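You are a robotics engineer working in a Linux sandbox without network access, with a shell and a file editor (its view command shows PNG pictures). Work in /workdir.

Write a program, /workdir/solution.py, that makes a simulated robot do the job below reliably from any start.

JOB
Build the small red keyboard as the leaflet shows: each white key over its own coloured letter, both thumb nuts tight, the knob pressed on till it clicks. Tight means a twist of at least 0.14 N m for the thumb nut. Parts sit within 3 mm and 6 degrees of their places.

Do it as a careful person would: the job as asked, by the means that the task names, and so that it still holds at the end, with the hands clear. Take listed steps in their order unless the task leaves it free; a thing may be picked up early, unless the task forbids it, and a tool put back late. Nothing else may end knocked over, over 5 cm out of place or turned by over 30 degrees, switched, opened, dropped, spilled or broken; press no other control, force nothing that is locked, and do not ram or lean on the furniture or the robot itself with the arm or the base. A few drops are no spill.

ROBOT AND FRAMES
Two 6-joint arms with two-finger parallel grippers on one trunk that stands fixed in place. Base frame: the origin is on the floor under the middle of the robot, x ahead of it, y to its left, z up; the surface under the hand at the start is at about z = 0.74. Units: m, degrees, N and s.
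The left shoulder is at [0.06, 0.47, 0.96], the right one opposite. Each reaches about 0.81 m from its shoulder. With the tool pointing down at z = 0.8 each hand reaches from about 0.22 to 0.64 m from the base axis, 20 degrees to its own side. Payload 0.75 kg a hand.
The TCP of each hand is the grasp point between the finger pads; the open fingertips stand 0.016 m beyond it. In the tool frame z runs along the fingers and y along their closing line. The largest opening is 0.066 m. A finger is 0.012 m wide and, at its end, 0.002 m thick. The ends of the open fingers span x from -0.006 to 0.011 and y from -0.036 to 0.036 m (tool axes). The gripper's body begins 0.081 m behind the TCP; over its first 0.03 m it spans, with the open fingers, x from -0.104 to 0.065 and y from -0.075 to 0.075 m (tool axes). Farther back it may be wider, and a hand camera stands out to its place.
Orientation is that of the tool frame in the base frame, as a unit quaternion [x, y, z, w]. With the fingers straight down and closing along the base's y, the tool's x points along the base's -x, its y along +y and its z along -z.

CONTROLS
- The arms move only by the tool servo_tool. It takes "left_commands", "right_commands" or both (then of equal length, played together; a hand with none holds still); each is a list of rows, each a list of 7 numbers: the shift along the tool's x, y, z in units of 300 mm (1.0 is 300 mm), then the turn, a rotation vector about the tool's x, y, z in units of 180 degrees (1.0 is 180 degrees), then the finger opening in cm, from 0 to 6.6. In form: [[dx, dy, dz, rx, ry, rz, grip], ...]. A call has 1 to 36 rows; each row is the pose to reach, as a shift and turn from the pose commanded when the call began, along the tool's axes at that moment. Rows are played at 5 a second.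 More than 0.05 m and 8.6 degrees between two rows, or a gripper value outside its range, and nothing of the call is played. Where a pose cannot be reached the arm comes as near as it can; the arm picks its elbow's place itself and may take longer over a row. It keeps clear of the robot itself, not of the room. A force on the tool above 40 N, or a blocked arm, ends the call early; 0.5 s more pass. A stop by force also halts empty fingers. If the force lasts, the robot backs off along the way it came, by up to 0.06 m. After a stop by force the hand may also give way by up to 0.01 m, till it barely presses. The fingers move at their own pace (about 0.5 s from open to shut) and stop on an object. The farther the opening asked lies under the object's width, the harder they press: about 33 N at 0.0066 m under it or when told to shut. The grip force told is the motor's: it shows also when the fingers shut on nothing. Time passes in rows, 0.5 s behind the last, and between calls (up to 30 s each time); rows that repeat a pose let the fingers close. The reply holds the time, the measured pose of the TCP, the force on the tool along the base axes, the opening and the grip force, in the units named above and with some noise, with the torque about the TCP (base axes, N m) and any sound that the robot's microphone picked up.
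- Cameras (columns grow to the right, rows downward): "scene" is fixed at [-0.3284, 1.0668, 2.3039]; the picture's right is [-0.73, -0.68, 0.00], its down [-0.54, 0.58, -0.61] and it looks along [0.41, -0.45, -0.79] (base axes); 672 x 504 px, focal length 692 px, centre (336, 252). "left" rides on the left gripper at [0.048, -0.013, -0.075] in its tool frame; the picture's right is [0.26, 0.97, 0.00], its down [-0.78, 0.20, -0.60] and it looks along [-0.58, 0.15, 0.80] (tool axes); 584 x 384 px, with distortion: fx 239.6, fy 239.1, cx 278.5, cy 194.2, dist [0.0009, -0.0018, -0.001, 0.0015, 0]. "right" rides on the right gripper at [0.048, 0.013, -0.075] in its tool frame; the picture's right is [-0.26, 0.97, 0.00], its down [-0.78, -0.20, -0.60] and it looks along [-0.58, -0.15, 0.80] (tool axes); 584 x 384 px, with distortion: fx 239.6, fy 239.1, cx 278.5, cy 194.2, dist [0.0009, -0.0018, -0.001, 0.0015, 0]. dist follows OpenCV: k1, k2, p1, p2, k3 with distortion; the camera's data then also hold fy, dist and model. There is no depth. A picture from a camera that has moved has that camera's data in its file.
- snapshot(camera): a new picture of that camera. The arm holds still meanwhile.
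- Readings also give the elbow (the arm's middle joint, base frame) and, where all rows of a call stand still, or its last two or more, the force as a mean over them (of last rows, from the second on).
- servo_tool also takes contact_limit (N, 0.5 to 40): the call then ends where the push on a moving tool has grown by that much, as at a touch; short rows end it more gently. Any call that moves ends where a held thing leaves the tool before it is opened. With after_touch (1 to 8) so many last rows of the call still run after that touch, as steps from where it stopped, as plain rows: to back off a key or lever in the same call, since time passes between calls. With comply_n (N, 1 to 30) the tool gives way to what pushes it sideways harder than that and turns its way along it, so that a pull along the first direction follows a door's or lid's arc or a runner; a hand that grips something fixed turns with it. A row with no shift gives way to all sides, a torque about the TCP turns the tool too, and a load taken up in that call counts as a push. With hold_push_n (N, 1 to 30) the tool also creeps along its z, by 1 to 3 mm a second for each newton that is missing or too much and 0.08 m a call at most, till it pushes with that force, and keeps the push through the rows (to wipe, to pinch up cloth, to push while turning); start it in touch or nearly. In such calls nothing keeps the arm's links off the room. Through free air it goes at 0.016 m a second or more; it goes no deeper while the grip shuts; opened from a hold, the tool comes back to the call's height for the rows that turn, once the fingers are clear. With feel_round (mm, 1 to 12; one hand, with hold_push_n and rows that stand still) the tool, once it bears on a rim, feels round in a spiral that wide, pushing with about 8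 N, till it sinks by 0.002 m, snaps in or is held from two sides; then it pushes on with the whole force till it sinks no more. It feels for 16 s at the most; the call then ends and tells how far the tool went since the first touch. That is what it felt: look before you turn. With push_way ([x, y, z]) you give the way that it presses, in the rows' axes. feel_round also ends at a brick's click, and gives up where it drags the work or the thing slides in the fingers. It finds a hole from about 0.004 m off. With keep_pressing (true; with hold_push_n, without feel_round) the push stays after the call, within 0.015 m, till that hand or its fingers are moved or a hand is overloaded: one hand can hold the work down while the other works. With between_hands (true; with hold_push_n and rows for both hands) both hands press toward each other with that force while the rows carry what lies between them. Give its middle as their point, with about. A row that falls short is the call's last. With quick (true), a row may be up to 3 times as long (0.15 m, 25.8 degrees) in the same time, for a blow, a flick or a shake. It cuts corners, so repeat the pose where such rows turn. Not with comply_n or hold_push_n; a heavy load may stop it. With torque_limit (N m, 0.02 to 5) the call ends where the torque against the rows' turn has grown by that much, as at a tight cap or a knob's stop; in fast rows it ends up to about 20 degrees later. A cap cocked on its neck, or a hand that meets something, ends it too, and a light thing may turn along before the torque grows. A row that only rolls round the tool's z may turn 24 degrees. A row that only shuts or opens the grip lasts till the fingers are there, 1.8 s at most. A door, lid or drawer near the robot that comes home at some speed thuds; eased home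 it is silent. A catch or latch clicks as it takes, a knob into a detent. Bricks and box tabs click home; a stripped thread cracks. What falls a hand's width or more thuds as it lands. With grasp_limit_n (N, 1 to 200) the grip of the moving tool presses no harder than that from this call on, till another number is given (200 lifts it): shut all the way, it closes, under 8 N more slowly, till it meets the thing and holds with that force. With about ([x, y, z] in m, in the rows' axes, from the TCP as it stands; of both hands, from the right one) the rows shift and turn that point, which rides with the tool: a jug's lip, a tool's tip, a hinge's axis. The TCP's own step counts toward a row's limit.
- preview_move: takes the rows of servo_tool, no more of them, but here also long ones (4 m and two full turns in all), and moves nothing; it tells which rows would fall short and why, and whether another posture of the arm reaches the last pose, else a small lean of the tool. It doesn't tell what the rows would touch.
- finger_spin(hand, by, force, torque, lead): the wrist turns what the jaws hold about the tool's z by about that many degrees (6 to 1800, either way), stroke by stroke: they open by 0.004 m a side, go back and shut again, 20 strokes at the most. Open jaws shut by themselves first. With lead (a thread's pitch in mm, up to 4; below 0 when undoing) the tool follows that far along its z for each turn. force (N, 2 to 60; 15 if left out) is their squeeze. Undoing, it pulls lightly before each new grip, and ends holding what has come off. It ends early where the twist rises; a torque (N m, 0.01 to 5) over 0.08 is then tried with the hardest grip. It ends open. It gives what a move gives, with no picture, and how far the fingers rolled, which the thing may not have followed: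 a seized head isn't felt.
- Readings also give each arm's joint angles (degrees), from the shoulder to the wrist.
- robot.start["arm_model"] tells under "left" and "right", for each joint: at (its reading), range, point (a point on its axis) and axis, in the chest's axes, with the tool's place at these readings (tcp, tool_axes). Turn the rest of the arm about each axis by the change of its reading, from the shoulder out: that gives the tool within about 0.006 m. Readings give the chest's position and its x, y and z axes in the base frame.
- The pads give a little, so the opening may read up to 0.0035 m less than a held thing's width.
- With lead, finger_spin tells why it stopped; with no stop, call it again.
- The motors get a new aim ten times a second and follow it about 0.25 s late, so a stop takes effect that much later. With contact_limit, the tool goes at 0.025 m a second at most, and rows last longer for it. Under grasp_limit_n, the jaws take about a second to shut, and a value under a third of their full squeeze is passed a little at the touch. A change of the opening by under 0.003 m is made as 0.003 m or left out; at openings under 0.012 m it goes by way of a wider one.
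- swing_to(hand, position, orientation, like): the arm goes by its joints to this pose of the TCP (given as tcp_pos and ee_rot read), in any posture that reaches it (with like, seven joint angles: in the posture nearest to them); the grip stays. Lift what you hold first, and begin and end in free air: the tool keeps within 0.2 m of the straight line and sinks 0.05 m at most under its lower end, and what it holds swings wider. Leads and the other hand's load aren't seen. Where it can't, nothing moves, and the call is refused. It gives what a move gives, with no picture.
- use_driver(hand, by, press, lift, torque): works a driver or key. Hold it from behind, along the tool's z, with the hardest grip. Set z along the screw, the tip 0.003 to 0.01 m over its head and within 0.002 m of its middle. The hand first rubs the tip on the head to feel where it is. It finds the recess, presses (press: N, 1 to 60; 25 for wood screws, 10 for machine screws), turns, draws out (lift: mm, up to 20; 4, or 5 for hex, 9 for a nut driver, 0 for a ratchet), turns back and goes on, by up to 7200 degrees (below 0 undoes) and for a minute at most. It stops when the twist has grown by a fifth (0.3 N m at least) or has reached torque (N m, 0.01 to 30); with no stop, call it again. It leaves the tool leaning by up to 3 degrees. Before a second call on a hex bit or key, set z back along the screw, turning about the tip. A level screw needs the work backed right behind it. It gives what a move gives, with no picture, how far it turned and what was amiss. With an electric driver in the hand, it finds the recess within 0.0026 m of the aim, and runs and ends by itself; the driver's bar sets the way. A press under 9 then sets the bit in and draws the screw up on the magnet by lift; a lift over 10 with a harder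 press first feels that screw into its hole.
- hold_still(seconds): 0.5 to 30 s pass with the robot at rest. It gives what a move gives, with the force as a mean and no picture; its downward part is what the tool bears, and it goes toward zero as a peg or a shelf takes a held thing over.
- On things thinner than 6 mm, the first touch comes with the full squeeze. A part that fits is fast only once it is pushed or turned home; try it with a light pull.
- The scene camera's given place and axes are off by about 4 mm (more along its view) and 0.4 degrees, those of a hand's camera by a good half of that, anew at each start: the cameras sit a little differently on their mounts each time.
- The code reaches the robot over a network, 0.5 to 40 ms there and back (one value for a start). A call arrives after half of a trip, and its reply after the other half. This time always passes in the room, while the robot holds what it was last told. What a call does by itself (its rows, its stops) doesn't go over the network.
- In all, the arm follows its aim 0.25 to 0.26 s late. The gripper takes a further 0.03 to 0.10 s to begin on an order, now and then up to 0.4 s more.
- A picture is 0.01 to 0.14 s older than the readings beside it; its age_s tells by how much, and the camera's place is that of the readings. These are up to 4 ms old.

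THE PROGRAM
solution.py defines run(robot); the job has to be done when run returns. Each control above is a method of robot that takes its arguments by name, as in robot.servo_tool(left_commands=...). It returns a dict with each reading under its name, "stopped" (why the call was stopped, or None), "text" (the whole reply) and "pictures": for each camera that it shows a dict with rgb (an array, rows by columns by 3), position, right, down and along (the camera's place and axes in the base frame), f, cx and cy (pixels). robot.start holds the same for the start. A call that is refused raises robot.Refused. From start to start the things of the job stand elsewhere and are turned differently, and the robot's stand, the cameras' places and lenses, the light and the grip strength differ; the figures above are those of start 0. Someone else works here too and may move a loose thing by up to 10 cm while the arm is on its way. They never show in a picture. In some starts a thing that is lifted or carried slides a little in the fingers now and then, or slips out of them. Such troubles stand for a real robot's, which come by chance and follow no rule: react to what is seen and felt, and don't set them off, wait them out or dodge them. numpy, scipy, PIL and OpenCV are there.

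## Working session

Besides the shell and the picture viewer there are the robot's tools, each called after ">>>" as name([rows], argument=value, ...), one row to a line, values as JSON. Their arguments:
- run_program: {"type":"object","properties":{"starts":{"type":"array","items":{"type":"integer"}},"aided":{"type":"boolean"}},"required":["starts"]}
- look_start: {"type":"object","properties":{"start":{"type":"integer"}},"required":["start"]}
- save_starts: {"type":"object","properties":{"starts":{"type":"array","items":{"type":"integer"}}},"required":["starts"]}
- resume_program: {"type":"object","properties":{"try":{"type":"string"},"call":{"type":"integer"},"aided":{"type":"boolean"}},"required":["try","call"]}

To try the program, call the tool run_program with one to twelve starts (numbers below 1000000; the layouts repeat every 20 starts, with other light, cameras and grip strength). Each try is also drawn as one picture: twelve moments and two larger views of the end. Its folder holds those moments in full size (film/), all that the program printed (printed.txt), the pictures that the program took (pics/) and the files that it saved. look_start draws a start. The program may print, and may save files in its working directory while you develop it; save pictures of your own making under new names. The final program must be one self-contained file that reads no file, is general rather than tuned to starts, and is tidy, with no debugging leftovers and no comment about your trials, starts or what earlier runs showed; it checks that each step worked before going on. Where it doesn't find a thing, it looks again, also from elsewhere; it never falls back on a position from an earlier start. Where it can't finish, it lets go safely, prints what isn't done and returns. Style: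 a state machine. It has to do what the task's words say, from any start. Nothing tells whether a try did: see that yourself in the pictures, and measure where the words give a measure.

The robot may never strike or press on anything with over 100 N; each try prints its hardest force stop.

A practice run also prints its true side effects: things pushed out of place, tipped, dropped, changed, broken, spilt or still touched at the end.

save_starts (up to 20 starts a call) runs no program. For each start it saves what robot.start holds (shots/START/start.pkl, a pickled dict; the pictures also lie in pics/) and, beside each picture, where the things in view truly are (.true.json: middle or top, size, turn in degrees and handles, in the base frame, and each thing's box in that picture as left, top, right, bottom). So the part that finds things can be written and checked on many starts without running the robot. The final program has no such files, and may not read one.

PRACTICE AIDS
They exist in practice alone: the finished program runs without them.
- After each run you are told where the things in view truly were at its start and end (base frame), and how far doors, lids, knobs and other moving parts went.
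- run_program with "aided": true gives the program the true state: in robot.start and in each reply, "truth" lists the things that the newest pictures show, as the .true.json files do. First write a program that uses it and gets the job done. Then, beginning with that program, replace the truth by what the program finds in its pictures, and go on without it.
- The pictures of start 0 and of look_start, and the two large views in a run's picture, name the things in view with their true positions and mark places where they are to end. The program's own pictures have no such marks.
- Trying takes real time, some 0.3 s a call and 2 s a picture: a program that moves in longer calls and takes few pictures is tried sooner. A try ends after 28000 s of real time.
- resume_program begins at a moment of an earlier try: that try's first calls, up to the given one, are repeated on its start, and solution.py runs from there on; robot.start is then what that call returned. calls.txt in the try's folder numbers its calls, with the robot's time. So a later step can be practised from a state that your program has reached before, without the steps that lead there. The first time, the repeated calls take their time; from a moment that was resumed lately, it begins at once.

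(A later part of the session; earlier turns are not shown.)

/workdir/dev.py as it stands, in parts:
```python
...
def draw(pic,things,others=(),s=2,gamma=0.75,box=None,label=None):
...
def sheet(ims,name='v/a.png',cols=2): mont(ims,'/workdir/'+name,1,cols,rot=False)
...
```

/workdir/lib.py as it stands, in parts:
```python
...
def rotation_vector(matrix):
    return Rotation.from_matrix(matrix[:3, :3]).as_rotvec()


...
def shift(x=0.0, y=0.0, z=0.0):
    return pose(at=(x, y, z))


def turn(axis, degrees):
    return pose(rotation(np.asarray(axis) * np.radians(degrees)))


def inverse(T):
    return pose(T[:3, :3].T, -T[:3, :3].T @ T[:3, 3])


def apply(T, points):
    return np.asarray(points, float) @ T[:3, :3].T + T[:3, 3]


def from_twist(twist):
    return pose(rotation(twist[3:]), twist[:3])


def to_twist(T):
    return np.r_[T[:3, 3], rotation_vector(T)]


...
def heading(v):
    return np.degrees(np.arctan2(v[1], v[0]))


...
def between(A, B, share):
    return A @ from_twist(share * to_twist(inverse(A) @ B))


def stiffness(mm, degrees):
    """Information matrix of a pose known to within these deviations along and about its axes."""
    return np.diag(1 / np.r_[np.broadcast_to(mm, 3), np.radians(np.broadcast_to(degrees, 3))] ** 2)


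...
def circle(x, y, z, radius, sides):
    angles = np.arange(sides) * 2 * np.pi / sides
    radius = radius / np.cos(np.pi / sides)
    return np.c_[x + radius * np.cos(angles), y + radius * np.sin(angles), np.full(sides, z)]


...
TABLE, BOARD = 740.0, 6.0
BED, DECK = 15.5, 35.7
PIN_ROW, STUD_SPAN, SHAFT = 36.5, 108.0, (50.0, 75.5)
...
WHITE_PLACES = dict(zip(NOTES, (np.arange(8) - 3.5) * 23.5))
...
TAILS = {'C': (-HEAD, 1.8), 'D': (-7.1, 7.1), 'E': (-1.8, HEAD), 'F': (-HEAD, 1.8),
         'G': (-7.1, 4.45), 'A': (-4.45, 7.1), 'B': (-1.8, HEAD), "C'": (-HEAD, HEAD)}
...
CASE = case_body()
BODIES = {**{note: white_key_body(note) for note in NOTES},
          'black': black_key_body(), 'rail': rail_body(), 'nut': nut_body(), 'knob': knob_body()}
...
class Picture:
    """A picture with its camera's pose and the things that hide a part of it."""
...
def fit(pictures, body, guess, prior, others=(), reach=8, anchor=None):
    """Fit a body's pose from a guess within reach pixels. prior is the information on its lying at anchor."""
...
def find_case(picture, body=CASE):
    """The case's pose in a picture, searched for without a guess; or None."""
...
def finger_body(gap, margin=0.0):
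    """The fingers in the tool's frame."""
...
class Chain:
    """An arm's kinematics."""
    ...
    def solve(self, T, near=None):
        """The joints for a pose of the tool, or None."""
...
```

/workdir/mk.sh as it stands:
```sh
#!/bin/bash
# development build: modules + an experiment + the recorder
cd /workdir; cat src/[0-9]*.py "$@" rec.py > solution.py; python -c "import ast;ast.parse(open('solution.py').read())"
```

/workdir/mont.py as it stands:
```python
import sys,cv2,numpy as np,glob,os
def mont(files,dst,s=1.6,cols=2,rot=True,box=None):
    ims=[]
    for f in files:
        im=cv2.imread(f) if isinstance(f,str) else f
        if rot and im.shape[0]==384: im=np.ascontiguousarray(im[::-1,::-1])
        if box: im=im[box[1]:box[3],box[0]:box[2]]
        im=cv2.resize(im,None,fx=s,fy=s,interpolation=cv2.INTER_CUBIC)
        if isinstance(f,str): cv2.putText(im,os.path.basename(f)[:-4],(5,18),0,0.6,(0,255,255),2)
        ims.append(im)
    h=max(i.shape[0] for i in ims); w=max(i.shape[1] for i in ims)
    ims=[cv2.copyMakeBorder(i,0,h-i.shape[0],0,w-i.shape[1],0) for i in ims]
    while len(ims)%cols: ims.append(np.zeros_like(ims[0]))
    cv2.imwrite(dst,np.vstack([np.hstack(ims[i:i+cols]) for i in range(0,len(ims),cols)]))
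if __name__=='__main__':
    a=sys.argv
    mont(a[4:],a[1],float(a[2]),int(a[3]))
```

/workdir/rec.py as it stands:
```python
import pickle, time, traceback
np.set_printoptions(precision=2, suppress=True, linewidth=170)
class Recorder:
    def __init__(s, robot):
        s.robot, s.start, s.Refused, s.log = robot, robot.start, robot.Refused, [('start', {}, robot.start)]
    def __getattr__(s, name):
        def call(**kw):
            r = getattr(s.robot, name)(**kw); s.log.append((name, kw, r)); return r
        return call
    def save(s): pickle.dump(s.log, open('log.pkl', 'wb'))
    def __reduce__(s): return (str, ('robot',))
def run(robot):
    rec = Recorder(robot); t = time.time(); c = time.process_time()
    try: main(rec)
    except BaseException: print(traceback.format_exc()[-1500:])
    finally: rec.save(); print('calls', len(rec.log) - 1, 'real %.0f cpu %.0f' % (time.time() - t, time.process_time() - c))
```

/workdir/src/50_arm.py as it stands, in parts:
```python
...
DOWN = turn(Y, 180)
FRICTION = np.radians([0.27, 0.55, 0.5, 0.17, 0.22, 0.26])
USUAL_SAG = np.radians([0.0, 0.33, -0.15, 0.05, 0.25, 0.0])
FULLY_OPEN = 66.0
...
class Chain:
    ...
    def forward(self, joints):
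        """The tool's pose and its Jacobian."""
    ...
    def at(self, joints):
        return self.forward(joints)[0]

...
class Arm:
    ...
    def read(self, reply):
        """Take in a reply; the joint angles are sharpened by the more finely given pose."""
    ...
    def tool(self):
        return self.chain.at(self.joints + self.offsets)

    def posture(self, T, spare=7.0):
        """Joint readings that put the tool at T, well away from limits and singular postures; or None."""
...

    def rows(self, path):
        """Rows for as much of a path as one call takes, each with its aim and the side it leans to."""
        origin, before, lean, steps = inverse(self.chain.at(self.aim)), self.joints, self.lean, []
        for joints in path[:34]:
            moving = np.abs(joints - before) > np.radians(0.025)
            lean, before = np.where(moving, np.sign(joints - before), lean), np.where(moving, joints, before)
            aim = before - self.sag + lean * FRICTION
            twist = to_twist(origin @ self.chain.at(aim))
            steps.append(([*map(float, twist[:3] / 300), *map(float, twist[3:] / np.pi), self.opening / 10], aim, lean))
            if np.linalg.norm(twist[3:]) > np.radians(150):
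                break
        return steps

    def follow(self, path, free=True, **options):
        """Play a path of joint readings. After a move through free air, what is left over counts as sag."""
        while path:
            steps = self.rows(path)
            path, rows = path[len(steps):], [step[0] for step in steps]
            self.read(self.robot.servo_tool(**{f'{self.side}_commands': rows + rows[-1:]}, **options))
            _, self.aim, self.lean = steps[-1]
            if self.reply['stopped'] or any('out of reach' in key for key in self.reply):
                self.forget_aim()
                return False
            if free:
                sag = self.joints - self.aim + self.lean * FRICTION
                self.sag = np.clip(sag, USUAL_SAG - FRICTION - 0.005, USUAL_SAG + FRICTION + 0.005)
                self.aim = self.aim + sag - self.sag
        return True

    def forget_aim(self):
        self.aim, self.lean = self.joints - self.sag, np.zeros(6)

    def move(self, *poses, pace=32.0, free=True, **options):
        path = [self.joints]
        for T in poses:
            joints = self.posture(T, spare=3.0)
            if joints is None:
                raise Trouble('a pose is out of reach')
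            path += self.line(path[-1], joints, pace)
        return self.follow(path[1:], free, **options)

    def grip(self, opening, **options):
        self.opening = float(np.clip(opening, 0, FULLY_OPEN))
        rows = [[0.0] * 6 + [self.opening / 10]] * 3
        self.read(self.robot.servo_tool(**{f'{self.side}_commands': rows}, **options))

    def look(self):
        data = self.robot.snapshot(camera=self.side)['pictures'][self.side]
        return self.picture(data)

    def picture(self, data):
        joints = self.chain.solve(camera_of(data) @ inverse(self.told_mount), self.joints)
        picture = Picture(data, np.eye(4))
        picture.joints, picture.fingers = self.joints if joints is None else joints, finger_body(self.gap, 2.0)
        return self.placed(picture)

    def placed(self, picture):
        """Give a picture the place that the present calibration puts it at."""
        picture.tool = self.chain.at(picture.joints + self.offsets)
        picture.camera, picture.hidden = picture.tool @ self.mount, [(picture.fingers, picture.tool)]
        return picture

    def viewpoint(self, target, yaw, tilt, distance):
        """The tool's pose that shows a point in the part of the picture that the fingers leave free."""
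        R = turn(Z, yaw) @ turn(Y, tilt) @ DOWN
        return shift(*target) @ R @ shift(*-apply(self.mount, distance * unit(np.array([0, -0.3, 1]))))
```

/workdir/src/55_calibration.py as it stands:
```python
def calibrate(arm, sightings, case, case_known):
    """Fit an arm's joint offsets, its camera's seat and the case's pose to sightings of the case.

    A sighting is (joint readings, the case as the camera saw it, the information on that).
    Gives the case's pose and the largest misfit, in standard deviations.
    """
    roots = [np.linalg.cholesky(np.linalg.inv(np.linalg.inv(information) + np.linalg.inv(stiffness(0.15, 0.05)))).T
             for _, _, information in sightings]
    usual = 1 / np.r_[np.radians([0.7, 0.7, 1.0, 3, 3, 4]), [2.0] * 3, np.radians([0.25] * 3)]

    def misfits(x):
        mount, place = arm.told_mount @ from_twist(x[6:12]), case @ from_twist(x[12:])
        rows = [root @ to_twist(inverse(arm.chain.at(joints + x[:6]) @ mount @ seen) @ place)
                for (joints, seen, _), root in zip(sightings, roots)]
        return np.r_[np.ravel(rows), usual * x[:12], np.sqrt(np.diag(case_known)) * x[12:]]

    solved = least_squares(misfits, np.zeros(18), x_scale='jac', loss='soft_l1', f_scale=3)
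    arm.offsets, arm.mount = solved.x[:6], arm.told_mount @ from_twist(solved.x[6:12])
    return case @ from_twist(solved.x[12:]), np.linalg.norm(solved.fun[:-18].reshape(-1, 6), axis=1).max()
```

```bash
cd /workdir; python - <<'EOF'
s=open('src/50_arm.py').read()
s=s.replace("FRICTION = np.radians([0.27, 0.55, 0.5, 0.17, 0.22, 0.26])\nUSUAL_SAG = np.radians([0.0, 0.33, -0.15, 0.05, 0.25, 0.0])","FRICTION = np.radians([0.18, 0.52, 0.38, 0.06, 0.08, 0.2])\nUSUAL_SAG = np.radians([0.0, 0.1, -0.08, 0.0, 0.2, 0.0])\nSAG_RANGE = np.radians([0.3, 0.8, 0.6, 0.5, 0.6, 0.4])")
old=s[s.index("    def rows(self, path):"):s.index("    def forget_aim")]
new='''    def rows(self, path):
        """Rows for as much of a path as one call takes, each with its aim and the sides that it leans to."""
        origin, before, aim, lean, steps = inverse(self.chain.at(self.aim)), self.joints, self.aim, self.lean, []
        for joints in path[:34]:
            moving = np.abs(joints - before) > np.radians(0.02)
            lean, before = np.where(moving, np.sign(joints - before), lean), np.where(moving, joints, before)
            aim = np.where(moving, joints - self.sag + lean * FRICTION, aim)
            twist = to_twist(origin @ self.chain.at(aim))
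            steps.append(([*map(float, twist[:3] / 300), *map(float, twist[3:] / np.pi), self.opening / 10], aim, lean))
            if np.linalg.norm(twist[3:]) > np.radians(150):
                break
        return steps

    def follow(self, path, learn=1.0, **options):
        """Play a path of joint readings; learn is the share of what is left over that counts as sag."""
        while path:
            steps, former = self.rows(path), self.aim
            path, rows = path[len(steps):], [step[0] for step in steps]
            self.read(self.robot.servo_tool(**{f'{self.side}_commands': rows + rows[-1:]}, **options))
            _, self.aim, self.lean = steps[-1]
            if self.reply['stopped'] or any('out of reach' in key for key in self.reply):
                self.forget_aim()
                return False
            left_over = self.joints - self.aim + self.lean * FRICTION - self.sag
            sag = self.sag + learn * left_over * (self.aim != former)
            self.sag = np.clip(sag, USUAL_SAG - SAG_RANGE, USUAL_SAG + SAG_RANGE)
            self.aim = self.aim + sag - self.sag
        return True

    def ease(self, T, guides, learn=0.6, **options):
        """A short move that brings some points of the tool's frame as near as can be to where T has them.

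        Each joint that moves adds its own scatter, more so when it turns back, so only those move that pay for it.
        """
        here, J = self.chain.forward(self.joints + self.offsets)
        points = apply(here, guides)
        levers = [J[:3] + np.cross(J[3:].T, point - here[:3, 3]).T for point in points]
        scale = np.r_[np.tile([1 / 0.3, 1 / 0.3, 1 / 0.8], len(points)) / np.sqrt(len(points)), 1 / np.radians([0.5, 0.5, 1.5])]
        effect = np.vstack(levers + [J[3:]]) * scale[:, None]
        wanted = np.r_[(apply(T, guides) - points).ravel(), rotation_vector(T @ here.T)] * scale

        def plan(chosen):
            change = np.linalg.lstsq(effect * chosen, wanted, rcond=1e-9)[0] * chosen
            scatter = np.radians(np.where(change * self.lean > 0, 0.045, 0.09)) * chosen
            return ((wanted - effect @ change) ** 2).sum() + ((effect * scatter) ** 2).sum(), change

        change = min((plan(np.array(chosen)) for chosen in np.ndindex((2,) * 6)), key=lambda plan: plan[0])[1]
        count = int(np.linalg.norm(J[:3] @ change) / 1.5) + 2
        return not change.any() or self.follow(list(np.linspace(self.joints, self.joints + change, count + 1)[1:]), learn, **options)

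    def off(self, T, guides):
        """How far sideways the worst of some points of the tool's frame is from where T has it."""
        return np.linalg.norm((apply(self.tool, guides) - apply(T, guides))[:, :2], axis=1).max()

'''
s=s.replace(old,new).replace("pace=32.0, free=True,","pace=32.0, learn=1.0,").replace("self.follow(path[1:], free,","self.follow(path[1:], learn,")
open('src/50_arm.py','w').write(s)
s=open('src/55_calibration.py').read()
s=s.replace("    usual = 1","    case = shift(*case[:2, 3], TABLE) @ turn(Z, heading(case[:3, 0]))\n    usual = 1")
open('src/55_calibration.py','w').write(s)
EOF
cat > x_common.py <<'EOF'
DATA = []
def tw(T): t = to_twist(T); return np.r_[t[:3], np.degrees(t[3:])]
def quick_cal(robot, L):
    p = L.picture(robot.start['pictures']['left']); f = find_case(p)
    seen = lambda p, f: (p.joints, inverse(p.camera) @ f.pose, f.information)
    known = stiffness([50, 50, .5], [.03, .03, 10]); S = [seen(p, f)]; case, _ = calibrate(L, S, f.pose, known)
    for (x, y), yaw, tilt, d in [((0, -20), 0, 5, 230), ((20, 0), -80, -10, 200), ((-20, 0), 60, 20, 200), ((0, -20), 0, 30, 180), ((0, -20), -20, -20, 180), ((0, 0), -60, 30, 180), ((-60, -50), 0, 0, 150), ((60, -50), 0, 0, 150)]:
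        T = L.viewpoint(apply(case, (x, y, 25)), yaw, tilt, d)
        if L.posture(T) is None: continue
        L.move(T); p = L.look()
        f = fit([p], CASE, case, stiffness(8, 2), reach=10) if len(S) > 2 else None
        if f is None or f.score < 0.6: f = find_case(p)
        if f is None: continue
        S.append(seen(p, f)); case, m = calibrate(L, S, case, known)
    print(np.degrees(L.offsets), to_twist(inverse(L.told_mount) @ L.mount)[:3], 'misfit %.1f' % m)
    return case
def snap(robot, L, tag, **kw):
    p = L.look(); DATA.append(dict(tag=tag, i=len(robot.log) - 1, camera=p.camera, tool=p.tool, gap=L.gap, **kw)); return p
def note(**kw): DATA[-1].update(kw)
def dump(): pickle.dump(DATA, open('data.pkl', 'wb'))
TIP = np.array([7.5, 0, 16])
def grasp_at(point, yaw): return shift(*point) @ turn(Z, yaw) @ DOWN @ shift(*-TIP)
EOF
cat > x_keys.py <<'EOF'
def main(robot):
    L, R = Arm(robot, 'left'), Arm(robot, 'right')
    R.move(shift(330, -330, 960) @ DOWN)
    case = quick_cal(robot, L); placed = []
    tr = {tuple(t['centre']): t for name, kw, r in robot.log for t in r.get('truth') or []}.values()
    c = [t for t in tr if 'case' in t['name']][0]; C = shift(c['centre'][0] * 1000, c['centre'][1] * 1000, 740) @ turn(Z, c['yaw'])
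    G = shift(*(case[:3, 3] - C[:3, 3])); G = case @ inverse(C)
    left = sorted([t for t in tr if t['centre'][1] > c['centre'][1] + .1 and 'piano' in t['name']], key=lambda t: t['centre'][1])
    kinds = ['E', 'black', 'B', 'black', 'C', 'black', 'G']
    things = [[k, G @ shift(t['centre'][0] * 1000, t['centre'][1] * 1000, 746) @ turn(Z, t['yaw'])] for k, t in zip(kinds, left)]
    t = [t for t in tr if 'rail' in t['name']][0]; things.append(['rail', G @ shift(t['centre'][0] * 1000, t['centre'][1] * 1000, 746) @ turn(Z, (t['yaw'] + 180) % 180 - 180)])
    blacks = [-73.1, -44.4, 49.6]
    try:
      for th in [things[i] for i in (4, 0, 6, 2, 1, 3, 5, 7)]:
        kind, T = th; body = BODIES[kind]; things = [x for x in things if x is not th]
        others = [(BODIES[k], U) for k, U in things]
        if kind == 'black': g, width, seat, holes, touch, rel = grasp_at((0, -10, 22.5), 90), 11.7, shift(blacks.pop(0), 5, BED), [(0, 31.5, 0), (0, -26.5, 0)], 19, 1
        elif kind == 'rail': g, width, seat, holes, touch, rel = grasp_at((-23, 0, 5), 180), 22, shift(0, PIN_ROW, DECK), [(-108, 0, 0), (108, 0, 0)], 23.5, 1
        else: g, width, seat, holes, touch, rel = grasp_at((0, -30, 13), 90), 22.2, shift(WHITE_PLACES[kind], -20, BED), [(sum(TAILS[kind]) / 2, 56.5, 0), (0, -35.5, 0)], 19, 9
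        L.opening = 66
        L.move(shift(z=max(0, 860 - L.tool[2, 3])) @ L.tool, L.viewpoint(apply(T, body.centre), heading(T[:3, 1]) - 90 * (kind == 'rail'), 0, 170))
        p = snap(robot, L, 'see', kind=kind); f = fit([p], body, T, stiffness([4, 4, .7], [.5, .5, 2]), others, 8); T = f.pose; note(T=T, score=f.score)
        L.opening = width + 16
        L.move(shift(z=35) @ T @ g); p2 = snap(robot, L, 'over', kind=kind); f = fit([p, p2], body, T, stiffness([4, 4, 1], [.5, .5, 2]), others, 4); T = f.pose; note(T=T, score=f.score)
        L.move(shift(z=12) @ T @ g, pace=8); L.ease(T @ g, [TIP]); e = tw(inverse(T @ g) @ L.tool); L.grip(0); gap = L.gap
        held = inverse(L.tool) @ T
        L.move(shift(z=45) @ L.tool, pace=15); p = snap(robot, L, 'held', kind=kind)
        f = fit([p], body, p.tool @ inverse(g), stiffness(1.5, 1), others, 6); held = inverse(p.tool) @ f.pose; note(T=f.pose, score=f.score)
        print(kind, 'grasp err', e[:3], 'gap %.1f' % gap, 'held', tw(g @ held), '%.2f %d' % (f.score, f.extent))
        scene = lambda: [(BODIES[k], case @ U) for k, U in placed]
        goal = lambda h: case @ shift(z=h) @ seat @ inverse(held)
        L.move(shift(z=860 - L.tool[2, 3]) @ L.tool, goal(touch + 50), goal(touch + 22), pace=22)
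        p = snap(robot, L, 'hover', kind=kind)
        f = fit([p], body, p.tool @ held, stiffness(1.5, 1), scene() + [(CASE, case)], 4); h2 = inverse(p.tool) @ f.pose
        fc = fit([p], CASE, case, stiffness([1.5, 1.5, .3], [.05, .05, .4]), scene() + [(body, f.pose)], 4); note(T=f.pose, score=f.score, case=fc.pose, placed=list(placed))
        print('  held change', tw(inverse(held) @ h2), '%.2f' % f.score, 'case change', tw(inverse(case) @ fc.pose), '%.2f %d' % (fc.score, fc.extent)); held, case = h2, fc.pose
        guides = apply(held, holes); offs = []
        for h in (15, 9, 4): L.ease(goal(touch + h), guides); offs.append(L.off(goal(0), guides))
        for k in range(5):
            if offs[-1] < .5: break
            L.ease(goal(touch + 3.5), guides); offs.append(L.off(goal(0), guides))
        L.ease(goal(touch - 7), guides, learn=0); e1 = tw(inverse(case @ seat) @ L.tool @ held)
        L.ease(goal(rel), guides, learn=0); e2 = tw(inverse(case @ seat) @ L.tool @ held)
        p = snap(robot, L, 'down', kind=kind); f = fit([p], body, p.tool @ held, stiffness(1.5, 2), scene() + [(CASE, case)], 6); note(T=f.pose, score=f.score, case=case, placed=list(placed))
        print('  offs', np.array(offs), e1[:3], e2[:3], 'seen', tw(inverse(case @ seat) @ f.pose), '%.2f' % f.score)
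        L.grip(width + 6); L.move(shift(z=25) @ L.tool, pace=12); L.opening = 66
        L.move(L.viewpoint(apply(case @ seat, body.centre), 0, 0, 170)); p = snap(robot, L, 'done', kind=kind)
        f = fit([p], body, case @ seat, stiffness(3, 2), scene() + [(CASE, case)], 6); note(T=f.pose, score=f.score, case=case, placed=list(placed))
        print('  seated', tw(inverse(case @ seat) @ f.pose), '%.2f' % f.score); placed.append((kind, seat))
    finally: dump()
EOF
./mk.sh x_common.py x_keys.py
```

```text
(no output)
```

>>> run_program(starts=[10], aided=true)

```text
start 10: the program ran to its end; ended at 341 s after 221 calls; force stops 0; side effects: none; picture: runs/009_start10/film.png
truly, at the start (base frame, m): small keyboard case middle [0.413, 0.28, 0.77], turned -90.0 degrees; piano key middle [0.413, 0.621, 0.756], turned -82.0 degrees; piano key middle [0.432, -0.007, 0.756], turned -92.0 degrees; piano key middle [0.436, 0.458, 0.756], turned -82.0 degrees; piano key middle [0.49, -0.164, 0.756], turned -98.0 degrees; piano key middle [0.402, 0.702, 0.756], turned -82.0 degrees; piano key middle [0.481, 0.094, 0.756], turned 88.0 degrees; piano key middle [0.425, 0.539, 0.756], turned -82.0 degrees; wide piano key middle [0.43, -0.056, 0.756], turned -92.0 degrees; piano key middle [0.407, 0.661, 0.762], turned -82.0 degrees; piano key middle [0.419, 0.58, 0.762], turned -82.0 degrees; piano key middle [0.43, 0.499, 0.762], turned -82.0 degrees; piano key middle [0.317, -0.097, 0.762], turned 29.0 degrees; piano key middle [0.429, -0.105, 0.762], turned -92.0 degrees; key rail middle [0.309, 0.564, 0.753], turned -82.0 degrees; thumb nut middle [0.304, 0.054, 0.752], turned -98.0 degrees
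truly, at the end (base frame, m): small keyboard case middle [0.413, 0.28, 0.77], turned -90.0 degrees; piano key middle [0.392, 0.362, 0.766], turned -90.0 degrees; piano key middle [0.432, -0.007, 0.756], turned -92.0 degrees; piano key middle [0.392, 0.315, 0.766], turned -90.0 degrees; piano key middle [0.49, -0.164, 0.756], turned -98.0 degrees; piano key middle [0.392, 0.268, 0.766], turned -90.0 degrees; piano key middle [0.481, 0.094, 0.756], turned 88.0 degrees; piano key middle [0.393, 0.221, 0.766], turned -90.0 degrees; wide piano key middle [0.43, -0.056, 0.756], turned -92.0 degrees; piano key middle [0.417, 0.247, 0.778], turned 137.0 degrees; piano key middle [0.417, 0.324, 0.772], turned -90.0 degrees; piano key middle [0.418, 0.353, 0.772], turned -90.0 degrees; piano key middle [0.317, -0.097, 0.762], turned 29.0 degrees; piano key middle [0.429, -0.105, 0.762], turned -92.0 degrees; key rail middle [0.448, 0.28, 0.791], turned -90.0 degrees; thumb nut middle [0.304, 0.054, 0.752], turned -98.0 degrees
0.13 -0.48  8.38 -0.99 -1.68 -0.2 ] 0.84
  seated [ 0.08 -0.47  1.18 -1.04  0.94  0.19] 0.86
G grasp err [ 1.59 -0.57  0.5 ] gap 22.0 held [-2.65  2.61  0.    1.53  5.18 -0.11] 0.81 158
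  held change [ 0.48 -0.49  0.38 -0.54 -1.53 -0.02] 0.79 case change [-0.15  0.35 -0.51  0.    0.01  0.06] 0.76 303
  offs [0.91 0.49 0.61 2.29 1.44 0.91 0.34] [ 0.68 -1.04 13.56] [ 0.77 -0.72 13.54] seen [ 1.43 -0.51 13.99  1.29 -1.83 -0.63] 0.76
  seated [ 1.88  0.27 10.03  6.95 -0.17 -3.18] 0.78
B grasp err [ 0.78 -0.76  0.6 ] gap 22.0 held [-1.28  0.97  0.44  0.55  0.72  0.71] 0.82 111
  held change [ 0.23 -0.31  0.63 -0.55 -0.12  0.23] 0.80 case change [ 0.63 -0.2  -0.08 -0.03  0.   -0.05] 0.72 267
  offs [1.63 0.73 0.89 1.26 1.42 0.64 0.6  0.58] [ 0.01  1.22 14.25] [-0.02  0.96 12.16] seen [-0.07  1.33 13.08  1.88  0.54 -0.09] 0.78
  seated [-0.26 -0.09  1.53 -1.21  1.28 -0.19] 0.86
black grasp err [ 1.5  -1.37  0.22] gap 11.0 held [ 0.65  0.18  2.26 -0.18 -3.6  -0.08] 0.85 38
  held change [-1.05  0.75  0.3   1.67  1.23  0.38] 0.82 case change [-1.34  0.   -0.03  0.   -0.   -0.03] 0.79 38
  offs [2.1  0.51 0.86 0.93 0.97 0.72 1.44 1.52] [-0.23  1.22 14.78] [-0.66 -0.    1.72] seen [-0.7   0.36  1.18  1.04  2.57  0.34] 0.71
  seated [-2.03 -0.02  4.31 -0.32  4.31  0.45] 0.60
black grasp err [ 2.69 -1.06  0.34] gap 11.0 held [ 0.54  1.93  2.26 -0.35 -3.59  0.23] 0.85 40
  held change [-0.75  1.07 -0.18  1.01  0.89 -0.02] 0.79 case change [ 0.52 -0.08  0.44 -0.   -0.   -0.36] 0.61 64
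  offs [1.82 2.2  0.99 1.25 1.37 0.16] [-0.54  0.81 12.69] [-0.86  0.56  1.97] seen [-0.11  0.    1.45  0.89  1.87 -0.46] 0.61
  seated [ 3.69 -1.29  1.32 -0.46 -4.09  0.6 ] 0.75
black grasp err [ 1.48 -2.28  1.28] gap 10.7 held [-0.89  1.39  0.95  0.03 -0.37  0.26] 0.85 37
  held change [-0.35  1.03 -1.17  0.62  0.96 -0.22] 0.84 case change [ 0.53 -0.02 -0.09 -0.    0.    0.12] 0.78 99
  offs [2.18 0.88 1.44 1.25 1.23 0.76 0.68 1.12] [ 1.04  1.99 17.26] [ 3.83  4.58 16.98] seen [ 3.82  4.13 16.69  1.49  0.49 -0.4 ] 0.78
  seated [ 0.65 -0.03  5.94 -2.5   3.73  0.23] 0.74
rail grasp err [ 0.38  0.72 -0.07] gap 20.9 held [-0.83 -0.98 -0.97 -0.82  0.44 -0.1 ] 0.85 80
  held change [ 0.09  0.55  1.66  0.09 -0.83  0.22] 0.84 case change [ 0.05 -0.29 -0.17  0.03 -0.    0.27] 0.83 134
  offs [0.91 1.18 0.8  1.13 1.21 0.68 0.67 1.85] [-0.22  0.77 17.34] [-0.31  1.19  6.12] seen [ 0.06  0.75  8.05 -0.7  -2.87 -0.31] 0.74
  seated [-5.5   1.15  3.41  2.49 -3.6  -0.19] 0.74
calls 221 real 358 cpu 10
```

```bash
cd /workdir; head -10 runs/009_start10/printed.txt | cut -c1-220; ls runs/009_start10 runs/009_start10/film
```

```text
[ 0.   -0.3   0.31  5.38 -1.59  1.59] [ 0.74 -0.86  1.84] misfit 25.8
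C grasp err [ 0.48 -0.72  1.08] gap 21.7 held [-3.43  1.53  0.55  1.11  6.87  0.43] 0.76 153
  held change [ 0.78 -0.71  1.34 -0.89 -1.69  0.02] 0.80 case change [-1.05 -0.26  0.26 -0.02  0.05  0.07] 0.78 198
  offs [0.41 2.51 1.27 1.3  0.62 0.66 1.79 0.69] [-1.13  0.39 12.54] [-1.4   0.05 10.12] seen [-0.14  0.19 10.04 -0.41 -4.46  0.2 ] 0.83
  seated [ 0.31 -0.29  0.8  -0.99  0.52  0.45] 0.85
E grasp err [0.36 0.18 0.39] gap 22.0 held [-0.56  0.54  0.79  0.84 -0.11 -0.27] 0.83 105
  held change [ 0.84 -0.34  0.54 -0.48 -2.23  0.1 ] 0.85 case change [ 0.65  0.14  0.09 -0.   -0.02 -0.05] 0.76 316
  offs [0.76 1.25 0.67 0.63 0.66 0.18] [-0.46  0.47 13.12] [-0.21 -0.45  8.71] seen [-0.13 -0.48  8.38 -0.99 -1.68 -0.2 ] 0.84
  seated [ 0.08 -0.47  1.18 -1.04  0.94  0.19] 0.86
G grasp err [ 1.59 -0.57  0.5 ] gap 22.0 held [-2.65  2.61  0.    1.53  5.18 -0.11] 0.81 158
runs/009_start10:
calls.txt
data.pkl
film
film.png
log.pkl
pics
printed.txt
solution.py

runs/009_start10/film:
00_0s.png
01_25s.png
02_55s.png
03_72s.png
04_94s.png
05_111s.png
06_140s.png
07_165s.png
08_208s.png
09_248s.png
10_307s.png
11_341s.png
```

View /workdir/runs/009_start10/film.png

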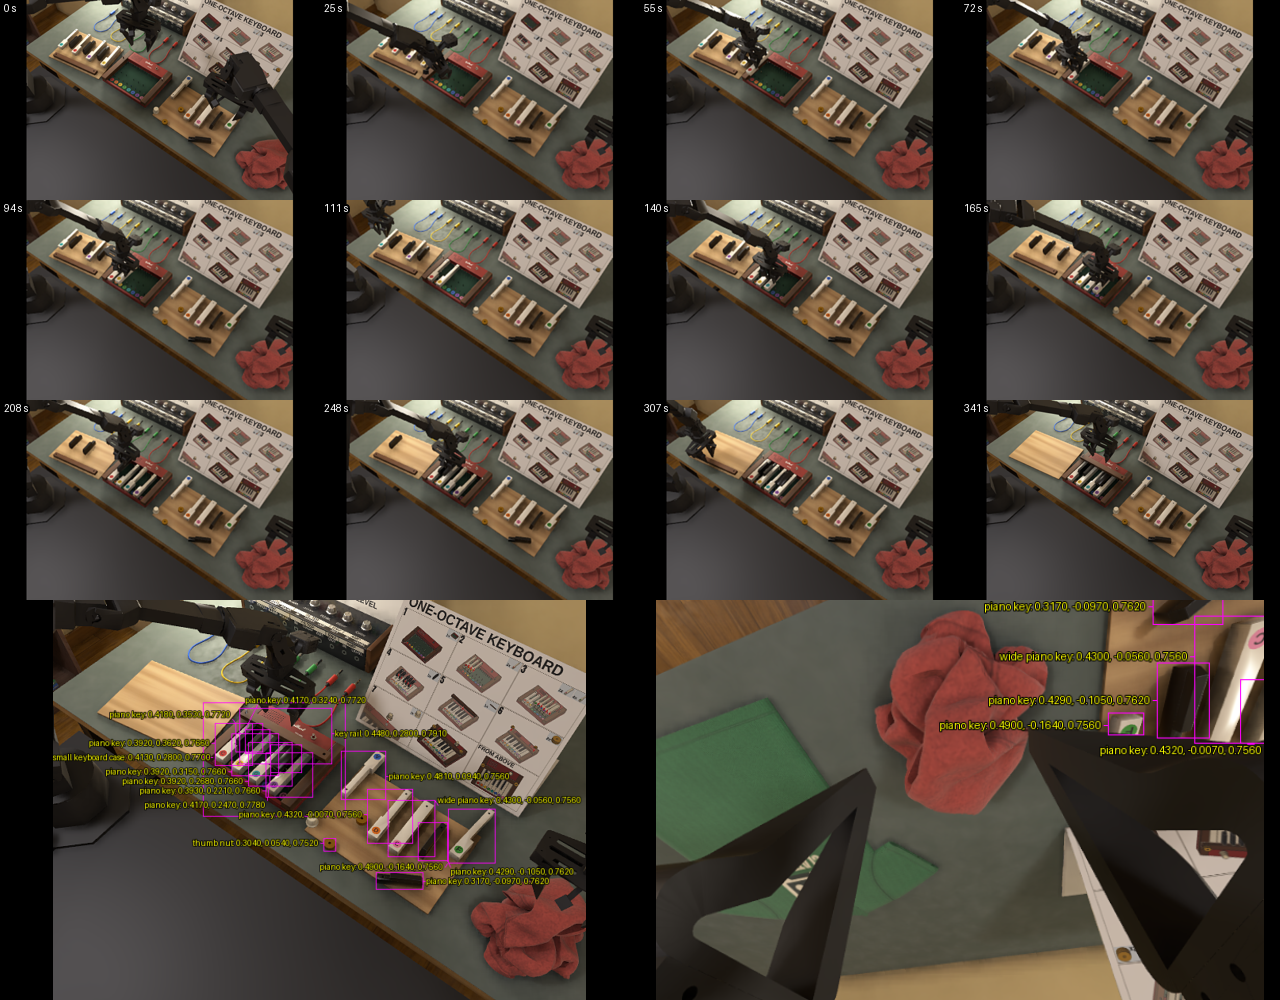

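```bash
cd /workdir; cat >> dev.py <<'EOF'
import os
class Rb: pass
def load(run):
    log=pickle.load(open(f'/workdir/runs/{run}/log.pkl','rb')); f=f'/workdir/runs/{run}/data.pkl'
    return log,(pickle.load(open(f,'rb')) if os.path.exists(f) else None)
def picture_of(log,d):
    data=list(log[d['i']][2]['pictures'].values())[0]
    p=Picture(data,d['camera'],[(finger_body(d['gap'],2.0),d['tool'])]); p.tool=d['tool']; return p
EOF
python - <<'EOF'
from dev import *
log,D=load('009_start10'); ims=[]
for kind,k,tag in [('C',0,'over'),('C',0,'hover'),('G',0,'down'),('black',0,'hover'),('black',2,'down'),('rail',0,'hover')]:
    d=[d for d in D if d['kind']==kind and d['tag']==tag][k]; p=picture_of(log,d)
    th=[(BODIES[kind],d['T'])]+([(CASE,d['case'])] if 'case' in d else [])
    ims.append(draw(p,th,[(BODIES[n],d['case']@U) for n,U in d.get('placed',[])],s=1.5,label=kind+' '+tag))
sheet(ims)
EOF
```

```text
(no output)
```

View /workdir/v/a.png

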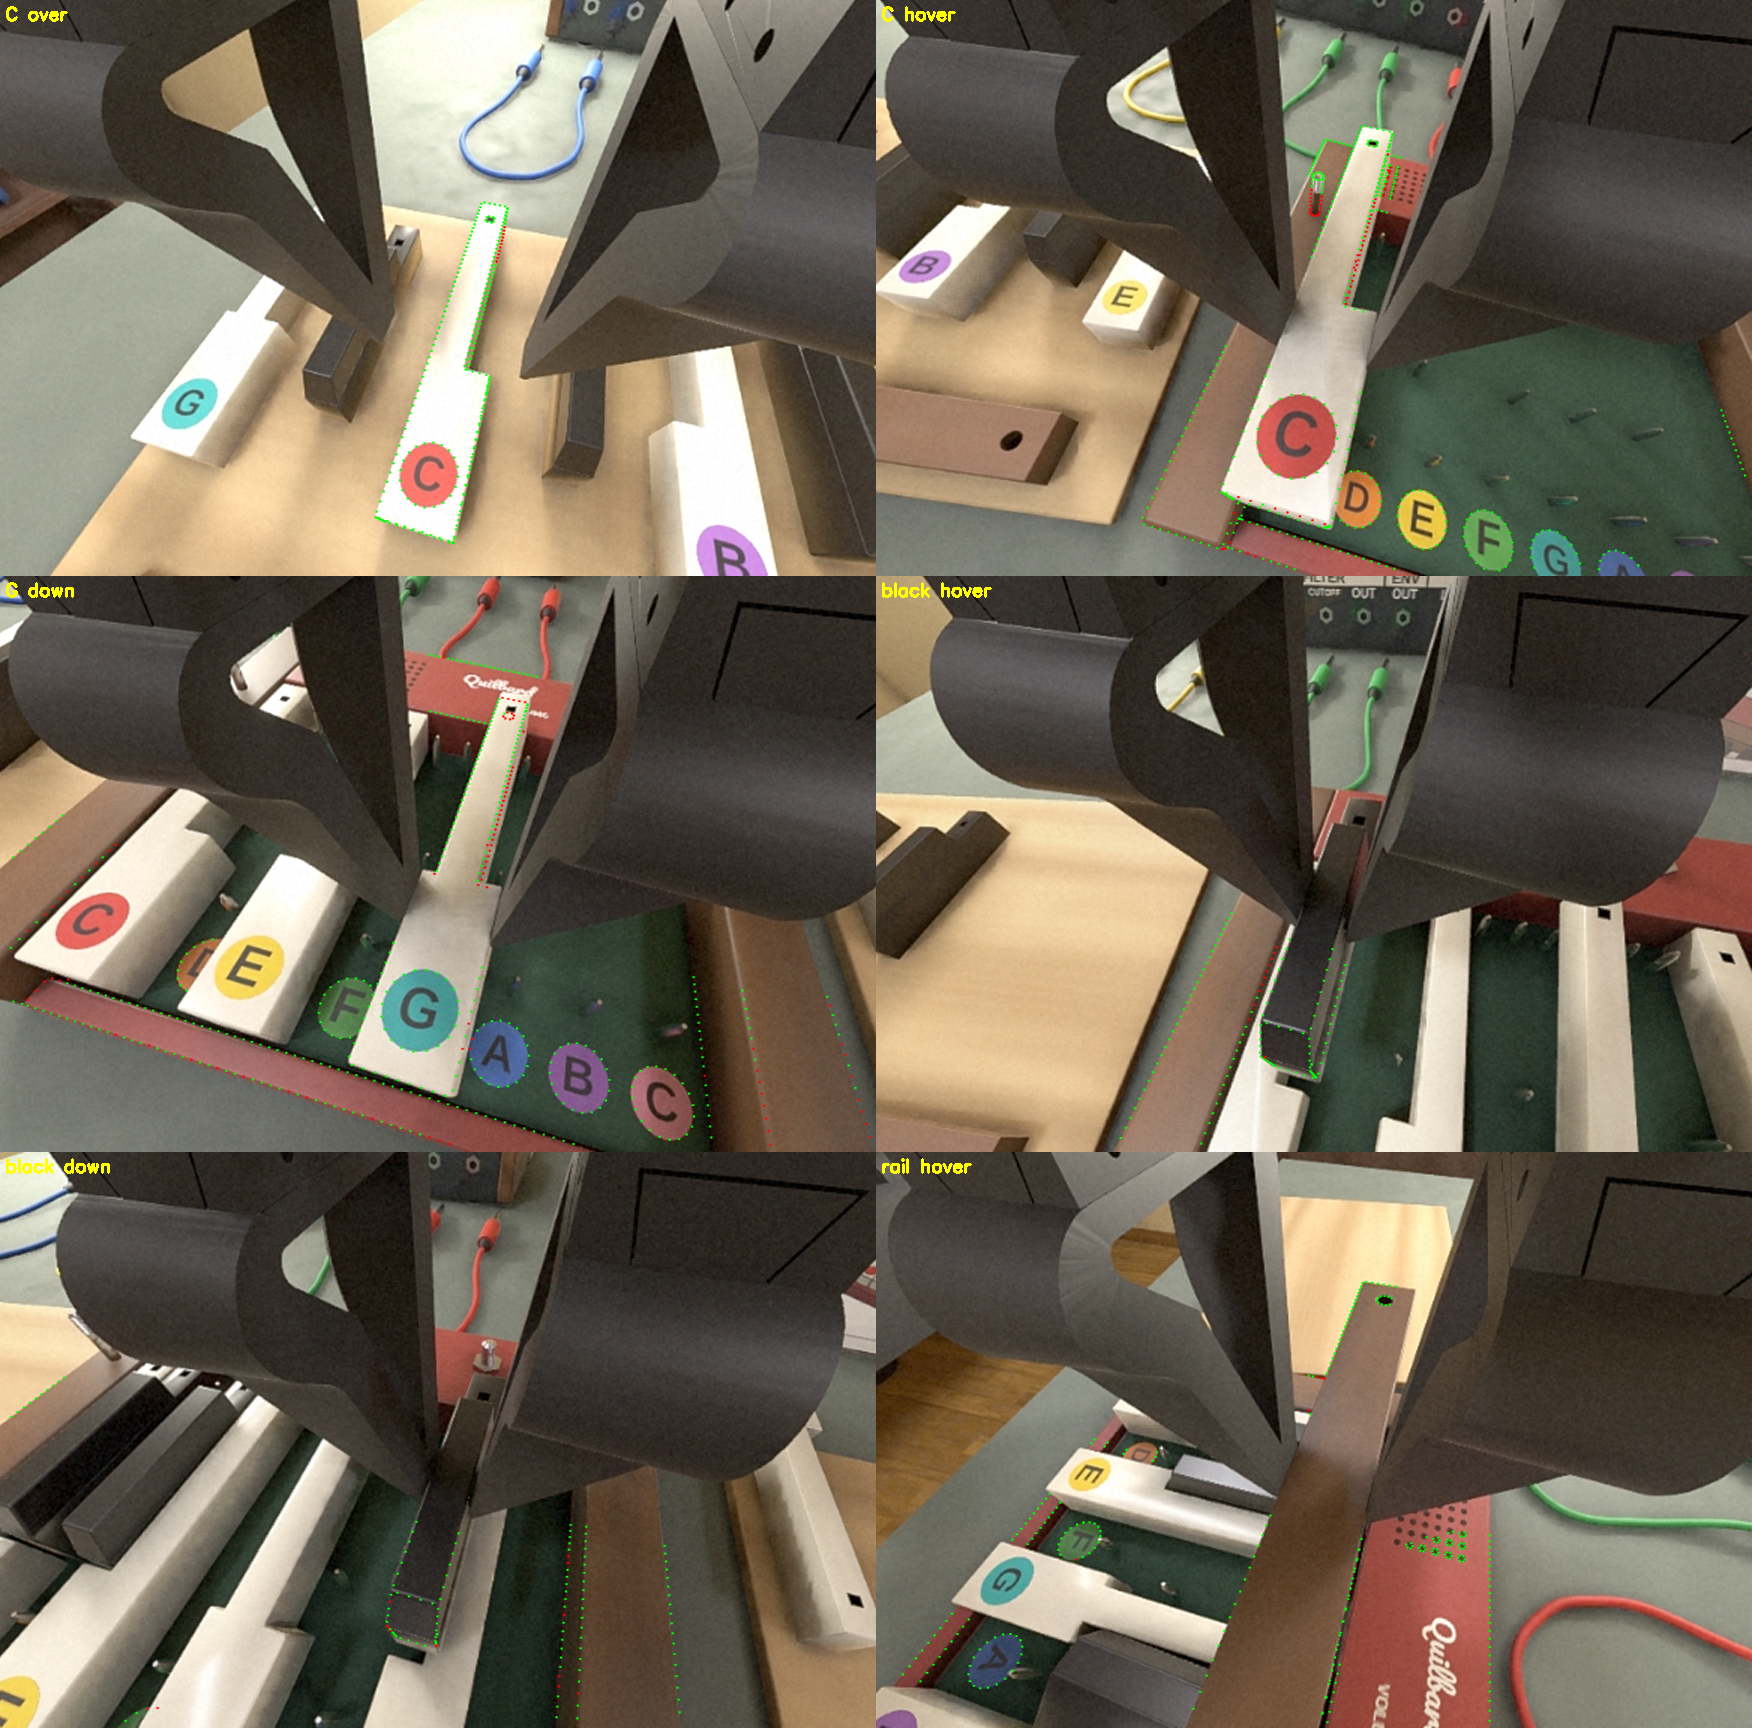

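```bash
cd /workdir; cat > t_ease.py <<'EOF'
from dev import *
log,D=load(sys.argv[1]); rb=Rb(); rb.start=log[0][2]; L=Arm(rb,'left'); seq=[]
for i,(name,kw,rep) in enumerate(log):
    if name=='servo_tool' and 'left_commands' in kw:
        row=np.array(kw['left_commands'][-1]); a0,q0=L.aim,L.joints
        L.read(rep); L.aim=L.chain.solve(L.chain.at(L.aim)@from_twist(np.r_[row[:3]*300,row[3:6]*np.pi]),L.joints); seq.append((i,L.aim-a0,L.joints-q0,L.joints-L.aim,len(kw['left_commands'])))
hs=[d['i'] for d in D if d['tag']=='hover']; ds=[d['i'] for d in D if d['tag']=='down']
for k in map(int,sys.argv[2:]):
    print('insertion',k)
    for i,da,dq,lag,n in seq:
        if hs[k]-2<i<ds[k]: print('%2d'%n,'daim',np.degrees(da),'dq',np.degrees(dq),'lag',np.degrees(lag))
EOF
python t_ease.py 009_start10 0 3 6
```

```text
insertion 0
22 daim [38.63 -4.37  8.81 11.07 -3.18 22.31] dq [38.36 -6.19  7.87  9.83 -3.   23.52] lag [ 0.01 -0.68 -0.32  0.36  0.12  0.22]
 9 daim [-0.02  1.24  0.74  0.6  -1.91 -0.88] dq [ 0.04  1.51  0.65  0.68 -2.01 -1.01] lag [ 0.06 -0.41 -0.41  0.44  0.02  0.1 ]
 6 daim [-0.01  0.91 -0.   -0.01 -0.59  0.01] dq [-0.    0.79  0.25  0.09 -0.39 -0.21] lag [ 0.07 -0.52 -0.17  0.55  0.22 -0.13]
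 6 daim [-0.01  0.76 -0.    0.25 -1.15 -0.3 ] dq [-0.    0.9  -0.01  0.2  -1.    0.  ] lag [ 0.07 -0.38 -0.18  0.5   0.37  0.17]
 3 daim [ 0.   -0.   -0.   -0.   -0.23 -0.08] dq [ 0.04 -0.    0.03  0.2  -0.31 -0.62] lag [ 0.12 -0.39 -0.15  0.7   0.28 -0.36]
 3 daim [ 0.   -0.    0.   -0.2  -0.06  0.8 ] dq [-0.01  0.02  0.   -0.08  0.01  0.44] lag [ 0.11 -0.37 -0.15  0.83  0.36 -0.72]
 3 daim [ 0.   -0.    0.   -0.11 -0.06  0.07] dq [-0.02  0.13 -0.01 -0.01 -0.02 -0.01] lag [ 0.09 -0.24 -0.16  0.93  0.4  -0.81]
 3 daim [ 0.01 -1.03  0.   -0.08  0.    0.06] dq [-0.03 -0.18 -0.02 -0.43 -0.26  0.68] lag [ 0.05  0.61 -0.18  0.58  0.13 -0.18]
 3 daim [-0.   -0.12  0.4   0.39 -0.   -0.91] dq [ 0.05 -0.17  0.19  0.12  0.19 -0.39] lag [ 0.1   0.56 -0.39  0.32  0.32  0.34]
10 daim [-0.03  2.89 -0.    0.3  -1.65 -0.4 ] dq [-0.27  1.75  0.11  0.69 -1.74 -0.83] lag [-0.14 -0.57 -0.28  0.71  0.23 -0.08]
 5 daim [-0.01  0.48 -0.    0.78 -0.58 -0.99] dq [-0.04  0.37  0.08  0.12 -0.37 -0.15] lag [-0.18 -0.68 -0.2   0.05  0.44  0.75]
insertion 3
25 daim [ 47.9    7.72 -11.28   3.95   5.63  36.56] dq [ 47.61   6.59 -12.68   2.62   6.53  37.34] lag [-0.18 -0.34 -0.72 -0.01  0.41  0.12]
 8 daim [-0.    1.03  0.    0.64 -1.07 -0.7 ] dq [ 0.13  1.02  0.12  0.78 -1.23 -0.94] lag [-0.04 -0.35 -0.6   0.14  0.25 -0.12]
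 6 daim [-0.    0.79  0.   -0.46 -0.74  0.87] dq [-0.04  0.73  0.09 -0.47 -0.79  0.76] lag [-0.08 -0.42 -0.51  0.14  0.2  -0.23]
 6 daim [-0.    0.69  0.    0.25 -0.62 -0.64] dq [ 0.    0.69  0.04  0.07 -0.41 -0.24] lag [-0.07 -0.42 -0.46 -0.04  0.41  0.16]
 3 daim [-0.    0.07  0.    0.04 -0.21 -0.07] dq [ 0.02  0.17 -0.03 -0.    0.02 -0.  ] lag [-0.06 -0.32 -0.49 -0.09  0.64  0.23]
 3 daim [ 0.    0.    0.   -0.   -0.19 -0.07] dq [ 0.01  0.09 -0.01  0.   -0.01 -0.01] lag [-0.05 -0.23 -0.5  -0.08  0.83  0.29]
 4 daim [ 0.   -1.08 -0.    0.   -0.1  -0.04] dq [ 0.02  0.01 -0.   -0.1  -0.5   0.  ] lag [-0.03  0.86 -0.5  -0.19  0.43  0.33]
 3 daim [-0.   -0.2   0.4  -0.06  0.    0.  ] dq [-0.02 -0.22  0.32 -0.   -0.19 -0.  ] lag [-0.05  0.84 -0.58 -0.13  0.24  0.33]
 3 daim [ 0.   -0.1  -0.    0.1   0.   -0.03] dq [-0.01 -0.04  0.03  0.01 -0.02  0.01] lag [-0.06  0.9  -0.56 -0.22  0.21  0.36]
 9 daim [-0.01  2.47  0.    0.1  -1.55 -0.04] dq [-0.12  1.09  0.03  0.2  -1.29 -0.09] lag [-0.17 -0.48 -0.53 -0.12  0.47  0.32]
 6 daim [-0.    0.11  0.73  0.29 -1.33 -0.35] dq [-0.01  0.08  0.41  0.09 -0.8  -0.11] lag [-0.18 -0.5  -0.84 -0.33  1.    0.55]
insertion 6
32 daim [62.46  6.24 -9.06  1.54  4.93 52.56] dq [ 62.23   4.68 -10.4    0.21   5.3   53.19] lag [-0.06 -0.29 -0.68  0.19  0.27  0.06]
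 7 daim [-0.01  0.53  0.72  0.59 -1.23 -0.59] dq [-0.01  0.45  0.91  0.1  -1.27 -0.29] lag [-0.06 -0.37 -0.5  -0.3   0.23  0.36]
 7 daim [-0.    0.74  0.    0.31 -0.79  0.  ] dq [ 0.01  0.69  0.04  0.29 -0.9  -0.02] lag [-0.05 -0.42 -0.46 -0.32  0.11  0.34]
 6 daim [-0.    0.68 -0.    0.11 -0.48  0.49] dq [-0.02  0.86  0.02  0.2  -0.24  0.29] lag [-0.06 -0.24 -0.44 -0.23  0.36  0.14]
 3 daim [ 0.   -0.    0.    0.05 -0.26 -0.57] dq [-0.01  0.1   0.02  0.3  -0.19 -0.39] lag [-0.07 -0.14 -0.43  0.03  0.42  0.32]
 4 daim [ 0.   -1.09 -0.   -0.24 -0.02  0.48] dq [ 0.03  0.01 -0.02 -0.01 -0.02 -0.02] lag [-0.05  0.96 -0.45  0.26  0.42 -0.18]
 4 daim [ 0.   -0.14 -0.   -0.19  0.    0.15] dq [-0.01 -0.03  0.02 -0.39 -0.06  0.14] lag [-0.06  1.07 -0.43  0.07  0.36 -0.19]
 3 daim [ 0.   -0.1  -0.    0.2   0.    0.03] dq [ 0.01 -0.03  0.01 -0.01 -0.    0.07] lag [-0.05  1.14 -0.42 -0.14  0.35 -0.16]
 3 daim [ 0.   -0.1  -0.    0.06  0.   -0.  ] dq [ 0.   -0.21  0.04  0.21 -0.29  0.01] lag [-0.05  1.03 -0.38  0.    0.06 -0.15]
10 daim [-0.01  2.44 -0.   -0.01 -1.17  0.12] dq [-0.03  0.73 -0.02 -0.1  -0.81  0.2 ] lag [-0.07 -0.68 -0.4  -0.09  0.42 -0.07]
13 daim [-0.01  0.92  1.2  -0.   -2.52 -0.47] dq [ 0.02 -0.1   0.27  0.21 -1.29 -0.38] lag [-0.05 -1.69 -1.34  0.12  1.65  0.03]
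```

```bash
cd /workdir; cat > x_id.py <<'EOF'
def main(robot):
    L = Arm(robot, 'left'); out = []; C = L.chain.at(L.aim)
    def raw(Ts, tag, hold=1):
        nonlocal C
        rows = []
        for T in Ts:
            t = to_twist(inverse(C) @ T); rows.append([*map(float, t[:3] / 300), *map(float, t[3:] / np.pi), 6.6])
        L.read(robot.servo_tool(left_commands=rows + rows[-1:] * hold)); C = Ts[-1]
        out.append((tag, C, L.joints))
    H = shift(380, 260, 900) @ DOWN
    def go(T, n, tag): raw([between(C, T, (k + 1) / n) for k in range(n)], tag)
    try:
        go(H, 10, 'big')
        for tag, step, n in (('roll', turn(Z, .12), 14), ('roll+z', turn(Z, .12) @ shift(z=2), 14), ('z', shift(z=.25), 12), ('y', shift(y=.3), 16), ('y+z', shift(y=.3, z=2), 12), ('pitch', turn(Y, .12), 12)):
            if tag in ('roll+z', 'y+z'): go(shift(z=20) @ H, 3, 'up'); go(H, 3, 'pre')
            for k in range(n): go(C @ step, 1, tag)
    finally: pickle.dump(out, open('data.pkl', 'wb'))
EOF
./mk.sh x_id.py
cat > t_id.py <<'EOF'
from dev import *
log,out=load(sorted(glob.glob('runs/*/data.pkl'))[-1].split('/')[1]); rb=Rb(); rb.start=log[0][2]; ch=Chain(rb.start,'left')
tags=[t for t in dict.fromkeys(o[0] for o in out) if t not in('big','up','pre')]; W=290; im=np.full((W*len(tags)//2+20,W*6,3),255,np.uint8); h=W//2
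for r,tag in enumerate(tags):
    idx=[i for i,o in enumerate(out) if o[0]==tag]; idx=[idx[0]-1]+idx
    q=np.degrees([out[i][2] for i in idx]); a=np.degrees([ch.solve(out[i][1],out[i][2]) for i in idx])
    for j in range(6):
        m=(a[:,j].max()+a[:,j].min())/2; sc=min(70,(h-10)/(np.ptp(np.r_[a[:,j],q[:,j]])+.3))
        for v,c in((a,(170,170,170)),(q,(0,0,220))):
            pts=np.array([(W*j+10+k*16,h*r+h/2+10-(v[k,j]-m)*sc) for k in range(len(idx))],np.int32); cv2.polylines(im,[pts],False,c,1,cv2.LINE_AA)
            for p in pts: cv2.circle(im,tuple(map(int,p)),2,c,-1)
        cv2.putText(im,'%s j%d %.0fpx/deg'%(tag,j,sc),(W*j+5,h*r+20),0,.45,(0,0,0),1)
cv2.imwrite('v/a.png',im)
EOF
```

```text
(no output)
```

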